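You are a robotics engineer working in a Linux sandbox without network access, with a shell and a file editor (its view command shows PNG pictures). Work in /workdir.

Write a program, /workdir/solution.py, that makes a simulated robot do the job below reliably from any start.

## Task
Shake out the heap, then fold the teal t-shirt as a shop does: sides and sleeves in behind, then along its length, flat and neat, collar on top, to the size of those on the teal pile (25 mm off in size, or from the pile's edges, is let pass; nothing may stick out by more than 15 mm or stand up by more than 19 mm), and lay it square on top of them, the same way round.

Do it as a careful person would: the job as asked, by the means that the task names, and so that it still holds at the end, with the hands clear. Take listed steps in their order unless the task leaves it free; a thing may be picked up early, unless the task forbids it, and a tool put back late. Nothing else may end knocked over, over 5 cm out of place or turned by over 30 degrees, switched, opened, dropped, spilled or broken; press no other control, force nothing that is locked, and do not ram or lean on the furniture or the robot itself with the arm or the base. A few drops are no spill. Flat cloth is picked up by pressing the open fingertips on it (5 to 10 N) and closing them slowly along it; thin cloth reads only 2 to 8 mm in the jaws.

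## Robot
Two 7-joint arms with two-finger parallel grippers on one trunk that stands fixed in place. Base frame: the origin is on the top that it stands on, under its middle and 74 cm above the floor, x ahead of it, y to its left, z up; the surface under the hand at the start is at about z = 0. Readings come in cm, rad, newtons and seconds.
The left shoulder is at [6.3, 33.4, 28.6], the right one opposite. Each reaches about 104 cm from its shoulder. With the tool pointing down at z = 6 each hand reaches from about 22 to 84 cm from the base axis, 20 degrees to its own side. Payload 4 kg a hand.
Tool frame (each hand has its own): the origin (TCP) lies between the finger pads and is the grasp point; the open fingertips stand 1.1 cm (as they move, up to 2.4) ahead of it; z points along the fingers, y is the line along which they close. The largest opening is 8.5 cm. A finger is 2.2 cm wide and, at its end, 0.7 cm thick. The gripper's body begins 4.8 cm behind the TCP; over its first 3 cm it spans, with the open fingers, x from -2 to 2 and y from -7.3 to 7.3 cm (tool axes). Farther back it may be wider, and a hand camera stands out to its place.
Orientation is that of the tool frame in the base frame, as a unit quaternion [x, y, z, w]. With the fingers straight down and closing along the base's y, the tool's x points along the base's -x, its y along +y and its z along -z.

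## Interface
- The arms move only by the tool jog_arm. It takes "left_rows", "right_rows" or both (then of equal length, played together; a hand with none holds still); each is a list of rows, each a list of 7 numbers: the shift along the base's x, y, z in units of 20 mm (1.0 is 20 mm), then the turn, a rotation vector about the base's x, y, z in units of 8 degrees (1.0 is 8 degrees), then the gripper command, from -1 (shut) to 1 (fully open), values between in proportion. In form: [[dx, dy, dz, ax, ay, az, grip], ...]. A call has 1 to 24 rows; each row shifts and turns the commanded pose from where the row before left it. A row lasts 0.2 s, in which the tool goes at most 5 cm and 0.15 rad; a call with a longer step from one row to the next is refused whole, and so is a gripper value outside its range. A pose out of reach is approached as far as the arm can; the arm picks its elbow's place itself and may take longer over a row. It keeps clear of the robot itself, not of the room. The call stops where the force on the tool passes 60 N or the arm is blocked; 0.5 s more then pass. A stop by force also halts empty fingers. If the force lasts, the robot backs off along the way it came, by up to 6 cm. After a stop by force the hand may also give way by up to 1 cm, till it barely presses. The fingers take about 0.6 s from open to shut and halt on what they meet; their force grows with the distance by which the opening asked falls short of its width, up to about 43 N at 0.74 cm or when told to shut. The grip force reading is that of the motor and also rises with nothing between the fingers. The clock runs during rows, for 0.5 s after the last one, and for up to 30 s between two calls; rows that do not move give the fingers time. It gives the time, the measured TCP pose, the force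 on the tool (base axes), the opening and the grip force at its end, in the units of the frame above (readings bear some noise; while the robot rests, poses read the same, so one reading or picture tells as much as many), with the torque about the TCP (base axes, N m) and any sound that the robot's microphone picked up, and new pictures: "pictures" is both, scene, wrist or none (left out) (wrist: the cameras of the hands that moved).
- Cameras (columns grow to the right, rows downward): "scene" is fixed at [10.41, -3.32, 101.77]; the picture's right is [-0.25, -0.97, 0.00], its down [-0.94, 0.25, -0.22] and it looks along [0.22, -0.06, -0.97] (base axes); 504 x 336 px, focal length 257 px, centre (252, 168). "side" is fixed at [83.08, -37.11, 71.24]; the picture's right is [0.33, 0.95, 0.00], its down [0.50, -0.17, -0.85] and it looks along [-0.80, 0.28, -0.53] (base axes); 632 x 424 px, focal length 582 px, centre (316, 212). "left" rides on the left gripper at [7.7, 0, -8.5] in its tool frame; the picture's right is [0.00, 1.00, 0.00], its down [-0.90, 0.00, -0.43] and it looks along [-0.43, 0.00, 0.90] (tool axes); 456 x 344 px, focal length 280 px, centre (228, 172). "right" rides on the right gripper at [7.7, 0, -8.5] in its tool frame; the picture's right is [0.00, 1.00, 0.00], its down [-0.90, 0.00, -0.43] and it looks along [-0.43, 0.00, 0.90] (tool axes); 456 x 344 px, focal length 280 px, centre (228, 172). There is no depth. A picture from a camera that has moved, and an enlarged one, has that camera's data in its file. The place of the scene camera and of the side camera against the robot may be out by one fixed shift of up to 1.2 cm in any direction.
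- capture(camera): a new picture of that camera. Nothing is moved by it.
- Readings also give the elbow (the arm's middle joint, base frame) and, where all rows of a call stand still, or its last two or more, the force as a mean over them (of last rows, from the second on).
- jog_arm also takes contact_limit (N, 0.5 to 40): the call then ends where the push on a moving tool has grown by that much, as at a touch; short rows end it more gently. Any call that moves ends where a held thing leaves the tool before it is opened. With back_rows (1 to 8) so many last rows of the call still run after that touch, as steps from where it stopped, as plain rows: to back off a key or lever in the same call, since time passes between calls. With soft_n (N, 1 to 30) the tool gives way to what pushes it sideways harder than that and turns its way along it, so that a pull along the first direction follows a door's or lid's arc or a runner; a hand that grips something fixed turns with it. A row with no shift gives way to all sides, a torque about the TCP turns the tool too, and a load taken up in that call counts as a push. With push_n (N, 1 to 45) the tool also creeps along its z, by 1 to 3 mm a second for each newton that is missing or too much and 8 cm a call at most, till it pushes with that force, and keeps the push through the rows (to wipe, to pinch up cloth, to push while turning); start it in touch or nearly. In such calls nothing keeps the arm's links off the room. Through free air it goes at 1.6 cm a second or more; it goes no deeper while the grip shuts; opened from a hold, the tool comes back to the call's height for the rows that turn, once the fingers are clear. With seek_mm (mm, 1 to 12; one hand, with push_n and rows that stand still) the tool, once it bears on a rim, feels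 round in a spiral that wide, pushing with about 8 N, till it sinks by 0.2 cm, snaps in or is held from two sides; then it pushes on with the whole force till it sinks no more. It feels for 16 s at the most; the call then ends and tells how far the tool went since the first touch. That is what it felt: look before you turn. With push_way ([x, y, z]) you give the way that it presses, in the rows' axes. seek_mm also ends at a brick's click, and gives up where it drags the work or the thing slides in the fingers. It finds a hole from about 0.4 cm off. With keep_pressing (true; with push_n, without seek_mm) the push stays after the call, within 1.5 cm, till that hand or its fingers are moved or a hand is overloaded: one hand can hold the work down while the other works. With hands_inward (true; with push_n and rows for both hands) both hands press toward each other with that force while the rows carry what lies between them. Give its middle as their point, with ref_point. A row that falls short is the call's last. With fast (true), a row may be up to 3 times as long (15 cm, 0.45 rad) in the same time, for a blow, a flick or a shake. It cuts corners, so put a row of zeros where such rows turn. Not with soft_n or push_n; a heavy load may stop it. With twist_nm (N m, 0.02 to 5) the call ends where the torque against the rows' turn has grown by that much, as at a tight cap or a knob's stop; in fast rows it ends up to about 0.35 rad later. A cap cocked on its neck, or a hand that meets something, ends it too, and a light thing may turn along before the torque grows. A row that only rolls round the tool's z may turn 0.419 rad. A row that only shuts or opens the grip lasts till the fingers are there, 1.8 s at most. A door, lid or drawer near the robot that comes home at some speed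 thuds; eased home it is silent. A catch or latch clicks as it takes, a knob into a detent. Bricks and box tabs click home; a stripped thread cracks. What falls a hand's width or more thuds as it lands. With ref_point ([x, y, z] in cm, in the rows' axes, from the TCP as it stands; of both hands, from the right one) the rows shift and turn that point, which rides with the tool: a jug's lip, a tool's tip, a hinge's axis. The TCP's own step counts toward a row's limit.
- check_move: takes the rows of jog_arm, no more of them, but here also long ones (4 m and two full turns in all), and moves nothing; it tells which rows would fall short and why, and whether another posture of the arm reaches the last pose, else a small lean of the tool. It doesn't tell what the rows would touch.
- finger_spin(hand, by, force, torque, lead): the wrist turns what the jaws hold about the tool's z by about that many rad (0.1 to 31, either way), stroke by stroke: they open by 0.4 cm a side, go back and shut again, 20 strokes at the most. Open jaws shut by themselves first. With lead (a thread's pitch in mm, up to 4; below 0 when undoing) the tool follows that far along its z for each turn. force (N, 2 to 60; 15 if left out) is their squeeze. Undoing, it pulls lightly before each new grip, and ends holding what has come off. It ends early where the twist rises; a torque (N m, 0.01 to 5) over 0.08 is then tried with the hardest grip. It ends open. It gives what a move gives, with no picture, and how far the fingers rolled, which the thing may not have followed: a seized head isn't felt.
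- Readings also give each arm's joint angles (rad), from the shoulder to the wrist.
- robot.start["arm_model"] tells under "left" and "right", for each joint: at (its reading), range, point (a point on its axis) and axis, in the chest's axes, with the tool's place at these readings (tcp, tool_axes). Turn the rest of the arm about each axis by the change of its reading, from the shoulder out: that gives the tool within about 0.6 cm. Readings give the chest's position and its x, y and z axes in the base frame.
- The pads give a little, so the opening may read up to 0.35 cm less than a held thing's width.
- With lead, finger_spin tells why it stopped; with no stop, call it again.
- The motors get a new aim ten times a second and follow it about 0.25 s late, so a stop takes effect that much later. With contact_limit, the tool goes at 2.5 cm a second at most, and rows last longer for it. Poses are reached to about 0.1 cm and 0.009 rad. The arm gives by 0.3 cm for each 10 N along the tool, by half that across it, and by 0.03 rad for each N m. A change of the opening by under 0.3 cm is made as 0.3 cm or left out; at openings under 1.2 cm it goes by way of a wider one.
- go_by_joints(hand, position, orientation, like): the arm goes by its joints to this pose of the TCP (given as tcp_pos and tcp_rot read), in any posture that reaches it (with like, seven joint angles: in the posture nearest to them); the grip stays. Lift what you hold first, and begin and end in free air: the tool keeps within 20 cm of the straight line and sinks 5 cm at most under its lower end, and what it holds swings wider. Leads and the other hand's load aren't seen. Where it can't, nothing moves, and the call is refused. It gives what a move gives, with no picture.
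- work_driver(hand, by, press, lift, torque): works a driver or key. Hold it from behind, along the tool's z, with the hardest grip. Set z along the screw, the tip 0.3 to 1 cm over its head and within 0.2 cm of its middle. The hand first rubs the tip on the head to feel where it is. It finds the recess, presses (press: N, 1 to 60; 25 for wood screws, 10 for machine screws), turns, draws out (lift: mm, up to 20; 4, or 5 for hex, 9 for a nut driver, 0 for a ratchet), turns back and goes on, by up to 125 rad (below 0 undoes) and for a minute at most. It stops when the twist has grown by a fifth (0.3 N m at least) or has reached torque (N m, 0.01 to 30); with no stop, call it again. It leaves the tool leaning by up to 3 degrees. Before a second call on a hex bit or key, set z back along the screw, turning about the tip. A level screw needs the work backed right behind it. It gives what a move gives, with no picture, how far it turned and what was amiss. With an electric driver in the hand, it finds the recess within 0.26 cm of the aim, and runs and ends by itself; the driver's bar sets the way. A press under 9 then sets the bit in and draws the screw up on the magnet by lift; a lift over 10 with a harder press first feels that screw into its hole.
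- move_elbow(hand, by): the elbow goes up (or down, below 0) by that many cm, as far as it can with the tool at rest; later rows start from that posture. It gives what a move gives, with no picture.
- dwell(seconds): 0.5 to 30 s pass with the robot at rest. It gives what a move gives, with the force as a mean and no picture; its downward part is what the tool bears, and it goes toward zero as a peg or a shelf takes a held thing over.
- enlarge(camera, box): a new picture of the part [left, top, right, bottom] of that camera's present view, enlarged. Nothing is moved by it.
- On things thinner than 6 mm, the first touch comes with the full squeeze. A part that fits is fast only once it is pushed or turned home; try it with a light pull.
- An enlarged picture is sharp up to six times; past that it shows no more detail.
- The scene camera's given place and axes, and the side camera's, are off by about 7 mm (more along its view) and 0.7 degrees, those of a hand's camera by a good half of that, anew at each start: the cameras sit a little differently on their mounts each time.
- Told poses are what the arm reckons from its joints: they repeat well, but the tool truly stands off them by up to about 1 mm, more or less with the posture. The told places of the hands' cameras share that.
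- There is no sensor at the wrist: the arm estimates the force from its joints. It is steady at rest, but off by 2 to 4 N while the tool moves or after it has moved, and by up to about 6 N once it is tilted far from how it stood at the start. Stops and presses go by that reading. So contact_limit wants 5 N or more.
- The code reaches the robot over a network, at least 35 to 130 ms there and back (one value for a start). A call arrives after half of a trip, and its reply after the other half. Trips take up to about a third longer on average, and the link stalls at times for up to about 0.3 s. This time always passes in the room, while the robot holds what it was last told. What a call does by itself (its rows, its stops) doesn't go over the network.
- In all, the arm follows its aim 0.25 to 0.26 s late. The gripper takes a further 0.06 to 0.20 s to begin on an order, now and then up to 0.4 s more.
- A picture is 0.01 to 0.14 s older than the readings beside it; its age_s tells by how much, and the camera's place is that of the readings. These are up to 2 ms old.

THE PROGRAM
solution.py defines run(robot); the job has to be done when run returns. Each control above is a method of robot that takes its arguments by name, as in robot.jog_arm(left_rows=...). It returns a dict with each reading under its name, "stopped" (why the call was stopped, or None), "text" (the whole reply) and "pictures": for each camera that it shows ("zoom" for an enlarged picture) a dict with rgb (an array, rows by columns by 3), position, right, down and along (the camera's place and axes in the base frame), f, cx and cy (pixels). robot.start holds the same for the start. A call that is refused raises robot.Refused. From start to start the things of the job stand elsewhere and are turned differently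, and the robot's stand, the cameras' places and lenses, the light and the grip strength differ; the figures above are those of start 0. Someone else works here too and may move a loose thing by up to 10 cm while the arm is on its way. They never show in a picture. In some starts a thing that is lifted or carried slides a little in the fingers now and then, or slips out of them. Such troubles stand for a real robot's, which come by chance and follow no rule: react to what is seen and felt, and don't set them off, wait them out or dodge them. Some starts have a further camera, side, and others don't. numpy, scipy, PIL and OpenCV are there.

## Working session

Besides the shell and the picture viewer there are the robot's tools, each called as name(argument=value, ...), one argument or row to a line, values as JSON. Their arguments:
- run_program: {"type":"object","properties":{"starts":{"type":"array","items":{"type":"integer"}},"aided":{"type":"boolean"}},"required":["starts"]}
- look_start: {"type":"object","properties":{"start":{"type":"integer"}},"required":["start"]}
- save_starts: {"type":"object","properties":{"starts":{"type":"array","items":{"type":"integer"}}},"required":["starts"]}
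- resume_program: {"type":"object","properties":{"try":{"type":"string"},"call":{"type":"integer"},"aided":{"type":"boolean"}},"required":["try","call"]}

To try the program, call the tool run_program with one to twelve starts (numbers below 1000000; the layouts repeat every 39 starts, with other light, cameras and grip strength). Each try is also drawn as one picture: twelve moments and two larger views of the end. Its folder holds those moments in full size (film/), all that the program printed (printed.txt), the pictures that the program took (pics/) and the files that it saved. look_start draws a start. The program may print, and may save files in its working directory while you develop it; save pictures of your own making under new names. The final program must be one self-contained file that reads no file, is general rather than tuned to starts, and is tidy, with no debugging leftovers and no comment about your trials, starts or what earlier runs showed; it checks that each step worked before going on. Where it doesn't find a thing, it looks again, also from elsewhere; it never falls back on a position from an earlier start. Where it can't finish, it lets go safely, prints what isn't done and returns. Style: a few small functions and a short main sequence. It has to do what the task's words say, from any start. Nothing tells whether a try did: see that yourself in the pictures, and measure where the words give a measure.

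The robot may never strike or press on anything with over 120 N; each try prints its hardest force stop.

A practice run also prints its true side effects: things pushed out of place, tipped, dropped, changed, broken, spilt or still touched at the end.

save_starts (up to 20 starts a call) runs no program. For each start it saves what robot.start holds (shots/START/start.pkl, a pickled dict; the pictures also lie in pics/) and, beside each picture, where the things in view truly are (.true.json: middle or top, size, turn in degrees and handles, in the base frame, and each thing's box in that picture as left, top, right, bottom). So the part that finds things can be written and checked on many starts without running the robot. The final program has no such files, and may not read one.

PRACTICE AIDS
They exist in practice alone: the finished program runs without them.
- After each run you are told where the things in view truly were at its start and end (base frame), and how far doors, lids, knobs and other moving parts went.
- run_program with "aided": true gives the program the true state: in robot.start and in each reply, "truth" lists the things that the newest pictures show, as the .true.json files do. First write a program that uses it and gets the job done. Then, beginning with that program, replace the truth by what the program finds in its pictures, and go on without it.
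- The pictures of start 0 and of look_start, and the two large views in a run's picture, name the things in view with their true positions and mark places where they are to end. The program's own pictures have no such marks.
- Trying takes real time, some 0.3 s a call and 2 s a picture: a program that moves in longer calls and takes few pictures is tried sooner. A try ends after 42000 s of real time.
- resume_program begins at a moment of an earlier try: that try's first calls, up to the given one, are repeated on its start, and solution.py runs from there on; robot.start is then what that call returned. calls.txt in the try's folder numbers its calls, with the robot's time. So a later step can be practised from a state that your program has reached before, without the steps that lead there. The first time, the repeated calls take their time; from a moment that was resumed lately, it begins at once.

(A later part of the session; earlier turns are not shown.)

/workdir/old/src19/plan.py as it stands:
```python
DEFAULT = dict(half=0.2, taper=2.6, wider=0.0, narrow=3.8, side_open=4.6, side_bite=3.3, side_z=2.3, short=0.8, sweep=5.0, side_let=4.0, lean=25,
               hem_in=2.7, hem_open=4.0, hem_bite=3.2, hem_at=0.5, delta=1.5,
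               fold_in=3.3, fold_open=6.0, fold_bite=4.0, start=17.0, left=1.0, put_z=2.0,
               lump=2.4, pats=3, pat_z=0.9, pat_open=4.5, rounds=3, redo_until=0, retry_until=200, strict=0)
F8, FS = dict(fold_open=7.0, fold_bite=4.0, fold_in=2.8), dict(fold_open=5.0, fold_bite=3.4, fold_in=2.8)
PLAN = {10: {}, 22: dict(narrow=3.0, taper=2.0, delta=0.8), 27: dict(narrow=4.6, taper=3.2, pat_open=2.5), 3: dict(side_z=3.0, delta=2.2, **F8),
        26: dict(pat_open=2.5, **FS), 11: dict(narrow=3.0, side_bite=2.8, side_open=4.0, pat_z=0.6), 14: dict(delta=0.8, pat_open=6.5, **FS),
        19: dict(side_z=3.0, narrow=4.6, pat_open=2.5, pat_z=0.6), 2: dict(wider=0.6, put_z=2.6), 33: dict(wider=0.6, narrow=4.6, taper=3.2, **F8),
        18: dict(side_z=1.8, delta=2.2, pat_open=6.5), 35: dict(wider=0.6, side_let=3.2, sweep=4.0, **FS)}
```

```bash
cd /workdir && ls && wc -l src/*.py && cat tools/build.sh && cat src/plan.py && cat src/dev.py
```

```text
model
old
pics
runs
shots
solution.py
src
start0
tools
view
  188 src/arms.py
  128 src/base.py
  316 src/core.py
   61 src/dev.py
   11 src/e1.py
   20 src/e2.py
   64 src/e3.py
  204 src/e4.py
    4 src/ident.py
  427 src/main.py
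    5 src/plan.py
   24 src/plan_kin.py
    1 src/st.py
 1453 total
cd /workdir; cat src/core.py src/arms.py src/main.py src/dev.py src/plan.py > solution.py
DEFAULT = dict(half=0.2, taper=2.4, wider=0.2, narrow=3.5, side_open=4.6, side_bite=3.3, side_z=2.3, short=0.8, sweep=5.0, side_let=4.0, lean=25,
               hem_in=2.7, hem_open=4.0, hem_bite=3.2, hem_at=0.5, delta=0.4,
               fold_in=3.3, fold_open=6.0, fold_bite=4.0, start=17.0, left=0.3, last_left=-0.6, put_z=2.0,
               pat_z=0.9, pat_open=4.5, rounds=6, redo_until=720, retry_until=760, strict=0, cycles=1, force=1, twist=0)
PLAN = [dict(twist=0), dict(twist=-70)]


# ================================================================ development only
import sys, time, pickle
V = SimpleNamespace()
def L(*a):
    with open("log.txt", "a") as f: print(*a, file=f)
def fmt(x):
    if isinstance(x, SimpleNamespace): return "{" + " ".join(f"{k}={fmt(v)}" for k, v in vars(x).items()) + "}"
    try: return str(np.round(np.asarray(x, float), 2 if np.ndim(x) == 0 else 1).tolist())
    except Exception: return str(x)
def note(tag, **k):
    L("##", tag, " ".join(f"{a}={fmt(b)}" for a, b in k.items()))
    if tag == "pile":
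        L("## true", [(t["centre"], t["yaw"]) for t in SPY.piles or []])
class Spy:
    def __init__(s, robot):
        s.r = robot; s.start = robot.start; s.Refused = robot.Refused; s.n = 0; s.t0 = time.time(); s.truth = None; s.piles = None; s.tag = None; s.last = robot.start
    def __getattr__(s, name):
        def call(**k):
            fr, st = sys._getframe(1), []
            while fr and fr.f_code.co_name not in ("run", "do_job"):
                st.append(fr.f_code.co_name); fr = fr.f_back
            st = [x for x in st[::-1] if x not in ("jog", "picture", "search", "shake_out", "fold_first_side", "<listcomp>")]
            r = getattr(s.r, name)(**k); s.n += 1
            T = r.get("truth") or []
            for t in T:
                if t["name"] == "teal t-shirt": s.truth = t
            P = [t for t in T if t["name"].startswith("folded")]
            if P: s.piles = P
            if name in ("capture", "enlarge"):
                tag = (s.tag or "-".join(st[:2])) + "_" + k["camera"]
                pic = r["pictures"]["zoom" if name == "enlarge" else k["camera"]]
                t = s.truth
                L(f"{s.n} PIC {tag}", *([t["own_corners"], "neck", t["neck"], "open", t["lies_open"], "top", t["top_z"], "box", t["corners"]] if t else []))
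            else:
                s.last = r
                L(f"{s.n} {'/'.join(st)} t={r['t']} real={time.time()-s.t0:.0f}", *[f"| {r[h+'_tcp_pos']} F{r[h+'_force']} w{r[h+'_width']}/{r[h+'_grasp_force']} q{np.round(r[h+'_joint angles'][:3], 1).tolist()}" for h in HANDS], "STOP " + r["stopped"] if r.get("stopped") else "")
            return r
        return call
def peek(tag, cams=("scene", "side")):
    old, SPY.tag = SPY.tag, tag
    for c in cams:
        try: SPY.capture(camera=c)
        except SPY.Refused: pass
    SPY.tag = old
def tag(t): SPY.tag = t
def soft(ok, text):
    if not ok:
        L("SOFT", text); print("soft:", text)
        if V.strict: raise Trouble(text)
def low_view(arms, pile):
    m = pile.middle
    arms.move({"right": ([m[0] + 2, m[1] - 44, 26], tool([0, 0.5, -1], [0, -1, 0]))})
    SPY.tag = "low"; arms.look("right", [m[0] + 2, m[1] - 46, 11], [m[0], m[1], 2], [0, 0, -1]); SPY.tag = None
    arms.move({"right": ([42, -25, 35], -20, 1)})
def run(robot):
    global SPY
    SPY = Spy(robot); sid = int(round(100 * (abs(robot.start["left_tcp_pos"][1]) + robot.start["right_tcp_pos"][0]))) % len(PLAN)
    vars(V).update(DEFAULT); vars(V).update(PLAN[sid]); L("start", sid, vars(V))
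    do_job(SPY)
```

```bash
cd /workdir && cat src/core.py
```

```text
"""Shake out a heaped t-shirt, fold it like those on the pile and lay it on top of them.

Lengths are in cm and headings in degrees from the base's x. Places on the shirt are (u, v): u runs
from the collar's points to the hem and v from the middle to the side.
"""
from contextlib import suppress
from itertools import product
from types import SimpleNamespace

import cv2
import numpy as np
from scipy import ndimage, optimize
from scipy.spatial import distance
from scipy.spatial.transform import Rotation

HANDS = ("left", "right")
SIDE = {"left": 1, "right": -1}
UP, STILL = np.array([0.0, 0.0, 1.0]), np.zeros(3)
PITCH, ROLL = (1, 0, 0), (0, 1, 0)
EMPTY = 0.1  # jaws that read less hold nothing
CELL, CORNER = 0.3, np.array([0.0, -90.0])  # the grid of a plan

LENGTH, HALF_HEM = 67.5, 22.7
COLLAR = [(2.0, -9.7), (0.0, -7.7), (1.7, -4.5), (2.2, 0.0), (1.7, 4.5), (0.0, 7.7), (2.0, 9.7)]
SLEEVE = [(28.2, -25.5), (29.8, -29.6), (18.5, -35.2), (16.5, -34.8), (6.8, -20.8), (4.5, -15.5)]


class Trouble(Exception):
    """A step did not work."""


def require(ok, trouble):
    if not ok:
        raise Trouble(trouble)


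# ---------------------------------------------------------------- geometry

def unit(v):
    return np.asarray(v, float) / (np.linalg.norm(v) + 1e-12)


def way(heading):
    return np.array([np.cos(np.radians(heading)), np.sin(np.radians(heading)), 0.0])


def bearing(v):
    return np.degrees(np.arctan2(v[1], v[0]))


def at_height(p, z=0.0):
    return np.array([p[0], p[1], z], float)


def tool(fingers, camera):
    """Tool orientation from the way the fingers point and the side that the camera is on."""
    z = unit(fingers)
    y = unit(np.cross(z, camera))
    return Rotation.from_matrix(np.column_stack([np.cross(y, z), y, z]))


def posture(hand, p, rot):
    """Joint angles that reach a pose with the elbow on top."""
    side, axes, upper, fore = SIDE[hand], rot.as_matrix(), 42.08, 31.44
    wrist = np.asarray(p, float) - 30.95 * axes[:, 2] - [6.0, 33.0 * side, 28.57]
    d, swing = np.linalg.norm(wrist), np.arctan2(wrist[1], wrist[0])
    q4 = np.arccos(np.clip((d * d - upper ** 2 - fore ** 2) / (2 * upper * fore), -1, 1))
    q2 = np.arccos(wrist[2] / d) - np.arctan2(fore * np.sin(q4), upper + fore * np.cos(q4))
    m = Rotation.from_euler("ZY", [swing, q2 + q4]).as_matrix().T @ axes * [-1, -1, 1]
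    q5, q6, q7 = np.arctan2(m[1, 2], m[0, 2]), np.arccos(np.clip(m[2, 2], -1, 1)), np.arctan2(m[2, 1], -m[2, 0])
    if abs(q5) > 2.2:
        q5, q6, q7 = q5 - np.pi * np.sign(q5), -q6, q7 - np.pi * np.sign(q7)
    return np.array([-side * swing, q2, 0.0, q4, side * q5, q6, side * q7])


def aim(hand, p, rot, about=None):
    """The orientation nearest to rot that the arm can hold at p, tilted about the given tool axis if that will do.

    rot may be the camera's heading, for fingers that point down.
    """
    rot = rot if isinstance(rot, Rotation) else tool(-UP, way(rot))
    outward = np.cross(unit([p[0] - 6.0, p[1] - 33.0 * SIDE[hand], 0.0]), UP)
    tilts = [(rot.apply(about), t) for t in sorted(range(-84, 85, 3), key=abs) if about]
    tilts += [(outward, t) for t in sorted(range(-60, 125, 3), key=abs)]
    best = (-np.inf, None)
    for axis, tilt in tilts:
        tilted = Rotation.from_rotvec(axis * np.radians(tilt)) * rot
        q = posture(hand, p, tilted)
        room = min(2.44 - q[3], q[3] - 0.52, 1.92 - abs(q[5]), q[1] + 0.8)
        if room >= 0:
            return tilted
        best = max(best, (room, tilted), key=lambda b: b[0])
    return best[1]


def pitched(heading, camera, pitch):
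    """Fingers down and then turned toward heading by pitch."""
    return Rotation.from_rotvec(-np.radians(pitch) * way(heading + 90)) * tool(-UP, way(camera))


def links(hand, p, rot):
    """Points along the middle of the arm, from its shoulder to its gripper and toward its camera."""
    shoulder, (swing, lean) = np.array([6.0, 33.0 * SIDE[hand], 28.57]), posture(hand, p, rot)[:2]
    elbow = shoulder + 42.08 * (np.sin(lean) * way(-SIDE[hand] * np.degrees(swing)) + np.cos(lean) * UP)
    joints = [shoulder, elbow, p - rot.apply([0, 0, 30.95]), p - rot.apply([0, 0, 8]), p + rot.apply([4, 0, -9])]
    return np.concatenate([np.linspace(a, b, 10) for a, b in zip(joints, joints[1:])])


def by_tips(targets, about=PITCH, apart=14.5):
    """Poses that put each hand's shut fingertips at its (place, orientation), leaning sideways if that keeps the arms apart."""
    def pose(hand, roll):
        p, rot = targets[hand]
        rot = rot if isinstance(rot, Rotation) else tool(-UP, way(rot))
        rot = aim(hand, p + 2.4 * UP, rot * Rotation.from_euler("y", roll, degrees=True), about)
        return p - rot.apply([0, 0, 2.4]), rot

    poses = {hand: pose(hand, 0) for hand in targets}
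    if len(poses) < 2 or distance.cdist(*[links(hand, *poses[hand]) for hand in HANDS]).min() > apart:
        return poses
    choices = [[(roll, pose(hand, roll)) for roll in range(-24, 25, 6)] for hand in HANDS]
    choices = [[(roll, pose, links(hand, *pose)) for roll, pose in c] for hand, c in zip(HANDS, choices)]
    best = max(product(*choices), key=lambda c: min(apart, distance.cdist(c[0][2], c[1][2]).min()) - (c[0][0] ** 2 + c[1][0] ** 2) / 400)
    return {hand: c[1] for hand, c in zip(HANDS, best)}


def view_pose(eye, target, top=(1.0, 0.0, 0.0)):
    """Tool pose that puts a hand camera at eye, looking at target."""
    along = unit(np.subtract(target, eye))
    rot = tool(along, top) * Rotation.from_euler("y", 25.5, degrees=True)
    return np.asarray(eye, float) - rot.apply([7.7, 0.0, -8.5]), rot


def meeting_point(lines):
    """The point nearest to lines given as (point, direction)."""
    across = [np.eye(3) - np.outer(unit(d), unit(d)) for _, d in lines]
    return np.linalg.solve(sum(across), sum(a @ p for a, (p, _) in zip(across, lines)))


# ---------------------------------------------------------------- seeing

def colours(pic):
    """Masks of the cloth, print included, and of the print's yellow, and the brightness."""
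    r, g, b = cv2.split(cv2.GaussianBlur(np.asarray(pic["rgb"], np.float32), (0, 0), 0.9) + 1.5)
    teal = ndimage.binary_opening((r < 0.70 * g) & (b > 0.72 * g) & (b < 1.5 * g))
    yellow = (r > 1.4 * b) & (g > 1.3 * b) & (r > g[teal].sum() / max(teal.sum(), 1))
    cloth = ndimage.binary_fill_holes(teal | yellow & ndimage.binary_closing(teal, iterations=10))
    return cloth, cloth & yellow, g


def rays(pic, cols, rows):
    a, b = (np.asarray(cols) + 0.5 - pic["cx"]) / pic["f"], (np.asarray(rows) + 0.5 - pic["cy"]) / pic["f"]
    return np.multiply.outer(a, pic["right"]) + np.multiply.outer(b, pic["down"]) + pic["along"]


def lookup(pic, image, xyz):
    """What an image that is laid over the picture shows at these points."""
    d = xyz - pic["position"]
    depth = np.maximum(d @ pic["along"], 1e-3)
    cols, rows = (np.float32(pic[c] - 0.5 + pic["f"] * (d @ pic[axis]) / depth) for c, axis in (("cx", "right"), ("cy", "down")))
    return cv2.remap(np.float32(image), cols, rows, cv2.INTER_LINEAR)


def area(mask):
    return mask.sum() * CELL ** 2


def largest(mask):
    labels, count = ndimage.label(mask)
    return labels == 1 + np.argmax(np.bincount(labels.ravel())[1:]) if count else mask


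class Plan:
    """A picture redrawn as seen from straight above, true for what lies at height z."""

    def __init__(self, pic, z=0.5):
        self.eye = np.asarray(pic["position"], float)
        x, y = np.meshgrid(CORNER[0] + CELL * np.arange(310), CORNER[1] + CELL * np.arange(560), indexing="ij")
        self.xyz = np.stack([x, y, np.full_like(x, z)], -1)
        cloth, yellow, light = (lookup(pic, image, self.xyz) for image in colours(pic))
        self.cloth, self.yellow, self.light = cloth > 0.5, yellow > 0.5, light
        self.seen = light > 0

    def keep(self, mask):
        """Take only the largest piece of cloth within mask for the shirt."""
        self.seen &= mask | ~self.cloth
        self.cloth = largest(self.cloth & mask)
        self.yellow &= self.cloth
        require(area(self.cloth) > 150, "the shirt is not in sight")
        return self

    def keep_pile(self):
        """Take only the piece of cloth that is most like a rectangle with the print on it."""
        labels, _ = ndimage.label(self.cloth)
        printed = np.nonzero(np.bincount(labels[self.yellow], minlength=1) * CELL ** 2 > 25)[0]
        fill = {k: (labels == k).sum() / np.prod(cv2.minAreaRect(np.argwhere(labels == k))[1]) for k in printed}
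        require(max(fill.values(), default=0) > 0.88, "the pile is not in sight")
        return self.keep(labels == max(fill, key=fill.get))

    def inside(self, box, margin):
        d = self.xyz - box.middle
        return ((abs(d @ way(box.heading)) < box.length / 2 + margin)
                & (abs(d @ way(box.heading + 90)) < box.width / 2 + margin))

    def sample(self, image, points):
        cells = (np.asarray(points)[..., :2] - CORNER) / CELL
        return ndimage.map_coordinates(image, np.moveaxis(cells, -1, 0), order=1, output=float)

    def rim(self):
        return self.xyz[self.cloth & ~ndimage.binary_erosion(self.cloth)]

    def edge(self, start, direction):
        """Where the cloth ends on the way from a point on it."""
        line = start + np.outer(np.arange(0, 90, 0.1), direction)
        return line[np.argmax(self.sample(np.float32(self.cloth), line) < 0.5)]

    def fit(self, outline, headings, near=None):
        """Where a part of the shirt's outline lies best, near a place if one is given: origin, heading of u and how well, up to 1."""
        outline = np.asarray(outline, float)
        run = np.r_[0, np.cumsum(np.linalg.norm(np.diff(outline, axis=0), axis=1))]
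        points = np.column_stack([np.interp(np.linspace(0, run[-1], int(run[-1] / 0.7)), run, c) for c in outline.T])
        inward = np.gradient(points, axis=0) @ [[0, -1], [1, 0]] / 0.7
        depth = CELL * (ndimage.distance_transform_edt(self.cloth) - ndimage.distance_transform_edt(~self.cloth))
        depth = ndimage.gaussian_filter(depth, 1)

        def score(origins, heading):
            axes = np.array([way(heading), way(heading + 90)])[:, :2]
            on, within = (self.sample(depth, origins[..., None, :2] + (points + s * inward) @ axes) for s in (0, 1))
            return (np.clip(2 * (within - on), 0, 1) / (1 + (on / 0.7) ** 2)).mean(-1)

        rim, found = self.rim(), []
        for heading in headings:
            origins = np.concatenate([rim - p @ [way(heading), way(heading + 90)] for p in points[7::16]])
            scores = score(origins, heading) * (near is None or np.linalg.norm(origins - near, axis=1) < 9)
            found.append((scores.max(), np.r_[origins[scores.argmax(), :2], heading]))
        first = max(found, key=lambda f: f[0])[1]
        best = optimize.minimize(lambda p: -score(p[:2], p[2]), first, method="Nelder-Mead",
                                 options={"initial_simplex": first + np.vstack([np.zeros(3), np.diag([0.5, 0.5, 2])]), "xatol": 0.05, "fatol": 1e-3})
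        return at_height(best.x), best.x[2], -best.fun


class Relief:
    """Heights round the pile on a grid of its own axes, found by matching the cloth's grain in two pictures."""

    def __init__(self, pics, pile):
        self.u, self.v = np.meshgrid(np.arange(-24, 24, CELL), np.arange(-20, 20, CELL), indexing="ij")
        self.xyz = pile.middle + self.u[..., None] * way(pile.heading) + self.v[..., None] * way(pile.heading + 90)
        grains, levels = [self.grain(pic) for pic in pics], np.arange(0, 12, 0.1)
        match = [np.prod([lookup(pic, grain, self.xyz + z * UP) for pic, grain in zip(pics, grains)], 0) for z in levels]
        match = ndimage.gaussian_filter(np.array(match), (2, 3, 3))
        rough = ndimage.median_filter(levels[match.argmax(0)], 15)
        self.z = ndimage.median_filter(levels[np.argmax(match - 0.03 * (levels[:, None, None] - rough) ** 2, 0)], 5)
        seen = [[lookup(pic, mask, self.xyz + self.z[..., None] * UP) > 0.5 for mask in colours(pic)[:2]] for pic in pics]
        self.cloth, self.yellow = np.all(seen, 0)

    @staticmethod
    def grain(pic):
        g = np.log(np.asarray(pic["rgb"], np.float32).sum(2) + 10)
        g = cv2.GaussianBlur(g, (0, 0), 0.7) - cv2.GaussianBlur(g, (0, 0), 2.5)
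        return g / (np.sqrt(cv2.GaussianBlur(g * g, (0, 0), 3)) + 1e-4)

    def print_pose(self):
        """The middle (u, v) of the print's stripes and their turn."""
        require(area(self.yellow) > 20, "the shirt's front is not on top")
        places = np.array([self.u[self.yellow], self.v[self.yellow]])
        spread = np.cov(places)
        return np.r_[places.mean(1), bearing([spread[1, 1] - spread[0, 0], -2 * spread[0, 1]]) / 2]

    def shirt_on(self, pile):
        """Mask of what lies on the pile or reaches out over its edges."""
        beyond = (abs(self.u) > pile.length / 2 + 0.8) | (abs(self.v) > pile.width / 2 + 0.8)
        raised = self.cloth & (self.z - pile.top > np.where(beyond, -2.0, 0.35))
        return largest(ndimage.binary_opening(ndimage.binary_fill_holes(raised), iterations=3))

    def excess(self, pile):
        """How far each cell of the laid shirt stands above its usual level."""
        inner = ndimage.binary_erosion(self.shirt_on(pile), iterations=2)
        require(area(inner) > 300, "the shirt does not lie on the pile")
        return np.where(inner, self.z - min(np.median(self.z[inner]), pile.top + 2.2), 0)

    def lumps(self, pile, least):
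        """The cells where the shirt stands up by more than least, a finger's reach apart."""
        z, cells = self.excess(pile), []
        while z.max() > least and len(cells) < 14:
            cells.append(np.unravel_index(z.argmax(), z.shape))
            z[np.linalg.norm(self.xyz - self.xyz[cells[-1]], axis=-1) < 3.5] = 0
        return cells


def lowest_ray(pic, holder):
    """The line of sight to the lowest tip of the cloth that hangs from holder."""
    cloth = colours(pic)[0]
    rows, cols = np.nonzero(cloth)
    d, to_holder = rays(pic, cols, rows), at_height(holder - pic["position"])
    points = d * (to_holder @ to_holder / np.maximum(d @ to_holder, 1e-6))[:, None]
    cloth[rows, cols] = (np.linalg.norm(points[:, :2] - to_holder[:2], axis=1) < 24) & (points[:, 2] + pic["position"][2] > 15)
    hanging = largest(cloth)[rows, cols]
    require(hanging.sum() > 300, "no cloth hangs from the hand")
    points = points[hanging]
    return np.asarray(pic["position"], float), points[points[:, 2] < points[:, 2].min() + 0.7].mean(0) - 0.4 * UP


def box_round(plan):
    """The smallest rectangle round the cloth; its heading points from the collar past the print."""
    middle, size, turn = cv2.minAreaRect(np.float32(plan.xyz[plan.cloth][:, :2]))
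    middle, heading = at_height(middle), turn + (90 if size[1] > size[0] else 0)
    if plan.yellow.any() and (plan.xyz[plan.yellow].mean(0) - middle) @ way(heading) < 0:
        heading += 180
    return SimpleNamespace(middle=middle, heading=bearing(way(heading)), length=max(size), width=min(size))


def table_end(plan, y):
    """The x at which the bright table top gives way to the floor, round the line at y."""
    light = np.where(plan.seen & ~plan.cloth & (abs(plan.xyz[..., 1] - y) < 12.5), plan.light, np.nan)
    known = np.isfinite(light).sum(1) > 20
    x, drop = plan.xyz[known, 0, 0], -np.gradient(ndimage.gaussian_filter1d(np.nanmedian(light[known], 1), 2))
    return x[np.argmax(np.where(x > 45, drop, 0))]
```

```bash
cd /workdir && cat src/arms.py
```

```text
# ---------------------------------------------------------------- moving

def grip_for(opening):
    return opening / 4.25 - 1


def tip_ahead(opening):
    """How far the fingertips stand ahead of the TCP."""
    return 1.1 + 1.3 * np.sqrt(1 - (opening / 8.5) ** 2)


def change(start, end):
    """The shift and the turn from one (place, orientation) to another, in the units of a row."""
    return np.r_[(end[0] - start[0]) / 2, (end[1] * start[1].inv()).as_rotvec(degrees=True) / 8]


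def part_way(start, end, share):
    turn = Rotation.from_rotvec(share * (end[1] * start[1].inv()).as_rotvec())
    return start[0] + share * (end[0] - start[0]), turn * start[1], end[2]


class Arms:
    """The two arms. A leg of a move maps hands to (place, orientation or camera heading, grip); what is left out stays."""

    def __init__(self, robot):
        self.robot, self.state, self.laden = robot, robot.start, set()
        self.grip = {hand: 1.0 for hand in HANDS}
        self.wish = {hand: self.rot(hand) for hand in HANDS}

    def pos(self, hand):
        return np.array(self.state[hand + "_tcp_pos"], float)

    def rot(self, hand):
        return Rotation.from_quat(self.state[hand + "_tcp_rot"])

    def tips(self, hand):
        return self.pos(hand) + self.rot(hand).apply([0, 0, tip_ahead(0)])

    def width(self, hand):
        return self.state[hand + "_width"]

    def go(self, hand, p, rot):
        self.wish[hand], rot = rot, aim(hand, p, rot)
        self.state = self.robot.go_by_joints(hand=hand, position=[float(c) for c in p], orientation=rot.as_quat().tolist(),
                                             like=posture(hand, p, rot).tolist())

    def park(self, hand):
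        self.go(hand, [32, 72 * SIDE[hand], 34], 0)

    def unwind(self, hands):
        """Bring the elbow of a free, raised hand back on top where it has wandered off."""
        for hand in hands:
            p, rot = self.pos(hand), self.rot(hand)
            off = abs(self.state[hand + "_joint angles"] - posture(hand, p, rot))[[0, 2]].max()
            if off > 0.8 and p[2] > 12 and hand not in self.laden:
                note("unwind", hand=hand, off=off)
                self.go(hand, p, rot)

    def jog(self, rows, may_stop=False, **options):
        self.state = self.robot.jog_arm(**{hand + "_rows": np.array(r, float).tolist() for hand, r in rows.items()}, **options)
        self.grip.update({hand: r[-1][6] for hand, r in rows.items()})
        shut = {hand for hand in self.laden if self.grip[hand] == -1}
        self.laden = {hand for hand in shut if self.width(hand) > EMPTY}
        require(self.laden == shut, "the cloth slipped from the fingers")
        require(may_stop or not self.state["stopped"], self.state["stopped"])

    def path(self, hands, legs, step):
        """The hands' poses and grips from where they are through the legs, a row apart."""
        path = [{hand: (self.pos(hand), self.rot(hand), self.grip[hand]) for hand in hands}]
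        for leg in legs:
            start, end = path[-1], {}
            for hand in hands:
                given = leg.get(hand, ())
                p, self.wish[hand], grip = given + (start[hand][0], self.wish[hand], start[hand][2])[len(given):]
                end[hand] = (np.asarray(p, float), aim(hand, p, self.wish[hand]), grip)
            sizes = [np.linalg.norm(change(start[hand], end[hand]).reshape(2, 3), axis=1) * [2 / step, 1] for hand in hands]
            count = max(1, int(np.ceil(np.max(sizes))))
            path += [{hand: part_way(start[hand], end[hand], k / count) for hand in hands} for k in range(1, count + 1)]
        return path

    def move(self, *legs, step=4.5, misses=0):
        """Go through the legs; where a call ends early, go on from there."""
        hands = [hand for hand in HANDS if any(hand in leg for leg in legs)]
        path = self.path(hands, legs, step)
        for first in range(0, len(path) - 1, 24):
            part = path[first:first + 25]
            self.jog({hand: [[*change(a[hand], b[hand]), b[hand][2]] for a, b in zip(part, part[1:])] for hand in hands})
            off = [max(np.linalg.norm(self.pos(hand) - poses[hand][0]) for hand in hands) for poses in part]
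            if off[-1] > 1.2 + misses / 2:
                note("SHORT", off=off[-1], at=np.argmin(off), of=len(part) - 1, text=[l for l in self.state["text"].splitlines() if "reach" in l][:2])
                require(misses < 4, "a hand does not get to its place")
                self.unwind(hands)
                return self.move(*path[first + np.argmin(off[:-1]) + 1:], step=step, misses=misses + 1)

    def set_grip(self, hands, grip):
        self.jog({hand: [[0] * 6 + [grip]] for hand in hands}, may_stop=True)

    def squeeze(self, hands):
        """Shut anew where the fingers have halted on the cloth's bulk."""
        for opening in (0.5, 1.0, 0.5):
            weak = [hand for hand in hands if self.state[hand + "_grasp_force"] < 16]
            if weak:
                self.jog({hand: [[0] * 6 + [grip] for grip in (grip_for(opening), -1)] for hand in weak}, may_stop=True)

    def feel_height(self, hand, p):
        """The height of what lies under p, by touch."""
        self.move({hand: (at_height(p, 14), 0, -1)})
        self.jog({hand: [[0, 0, -0.25, 0, 0, 0, -1]] * 24}, may_stop=True, contact_limit=6)
        height = self.tips(hand)[2]
        self.move({hand: (at_height(p, 20),)})
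        return height

    def picture(self, hand):
        return self.robot.capture(camera=hand)["pictures"][hand]

    def look(self, hand, eye, target, top=(1.0, 0.0, 0.0), grip=1.0):
        self.move({hand: (*view_pose(eye, target, top), grip)})
        return self.picture(hand)

    def search(self, hand, eyes, find):
        """Look down from one place after the other until find sees its thing in the picture."""
        for eye in eyes:
            try:
                return find(self.look(hand, eye, at_height(eye) - [2, 0, 0], grip=-1))
            except Trouble:
                if eye is eyes[-1]:
                    raise

    def pinch(self, targets, opening, level, creep):
        """Press the open fingertips on the cloth at each hand's (place, orientation) and draw them together.

        With a unit vector for creep, the finger on that side stays where it is.
        """
        above, poses = (by_tips({hand: (at_height(p, level + tip_ahead(opening) + z), rot) for hand, (p, rot) in targets.items()}, ROLL)
                        for z in (4.0, -2.0))
        self.move({hand: (*pose, grip_for(opening)) for hand, pose in above.items()})
        self.move(poses, step=2.5)
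        gaps = np.r_[np.linspace(opening, 0.75, 1 + int((opening - 0.75) / 0.8)), 0]
        while len(gaps) > 1:
            rows = [[*creep * (before - gap) / 4, 0, 0, 0, grip_for(gap)] for before, gap in zip(gaps, gaps[1:])]
            self.jog(dict.fromkeys(targets, rows), may_stop=True, push_n=7, push_way=[0, 0, -1])
            gaps = gaps[1:][gaps[1:] < max(map(self.width, targets)) + 0.4] if self.state["stopped"] else []
        self.squeeze(targets)

    def take(self, targets, least=(), inward=STILL, opening=5.0, level=0.3, creep=STILL):
        """Pinch, and again a little farther in where the jaws hold less than least gives for that hand."""
        self.move(by_tips({hand: (at_height(p, level + 12.5), rot) for hand, (p, rot) in targets.items()}, ROLL))
        self.unwind(targets)
        for wanted in (dict(least), dict(least), {}):
            self.pinch(targets, opening, level, creep)
            note("took", widths=[100 * self.width(hand) for hand in HANDS], forces=[self.state[hand + "_grasp_force"] for hand in HANDS])
            self.laden |= {hand for hand in targets if self.width(hand) > wanted.get(hand, EMPTY)}
            targets = {hand: (p + inward, rot) for hand, (p, rot) in targets.items() if hand not in self.laden}
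            if not targets:
                return
            opening = min(opening + 1.0, 8.4)
            self.set_grip(targets, grip_for(opening))
            self.move({hand: (self.pos(hand) + 5 * UP,) for hand in targets})
        raise Trouble("the fingers do not get hold of the cloth")

    def scoop(self, edges, heading, opening, bite, least, level=0.3):
        """Take the cloth's edge at each hand's place and give the places of the fingertips.

        One finger stands on the cloth, bite from the edge toward heading, and the other sweeps the edge up to it.
        """
        into, rot = way(heading), pitched(heading, heading + 90, 8)
        targets = {hand: (p + (bite - opening / 2) * into, rot) for hand, p in edges.items()}
        self.take(targets, dict.fromkeys(edges, least), 0.5 * into, opening, level, into)
        return {hand: at_height(self.tips(hand)) for hand in edges}

    def release(self, hands):
        self.set_grip(hands, grip_for(3.5))
        self.move(*[{hand: (self.pos(hand) + shift,) for hand in hands} for shift in (6 * UP, [6.4, 0, 16])], step=2.5)

    def lay_edge(self, both, place, sweep, opening):
        """Let go of a held edge at place and stroke it out flat along sweep; both gives the leg for a place."""
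        self.set_grip(HANDS, grip_for(opening))
        self.move(both(place + sweep), both(place + sweep + 6 * UP), step=2.5)

    def shake(self, hands):
        self.jog({hand: [[0, 0, dz, 0, 0, 0, -1] for dz in (-3.5, 0, 3.5, 0)] for hand in hands}, fast=True)

    def stretch(self):
        """Draw the right hand away until the cloth between the hands is taut; gives its y with the cloth just slack."""
        self.jog({"right": [[0, -0.5, 0, 0, 0, 0, -1]] * 9}, may_stop=True, contact_limit=5)
        return self.pos("right")[1] + 1.0
```

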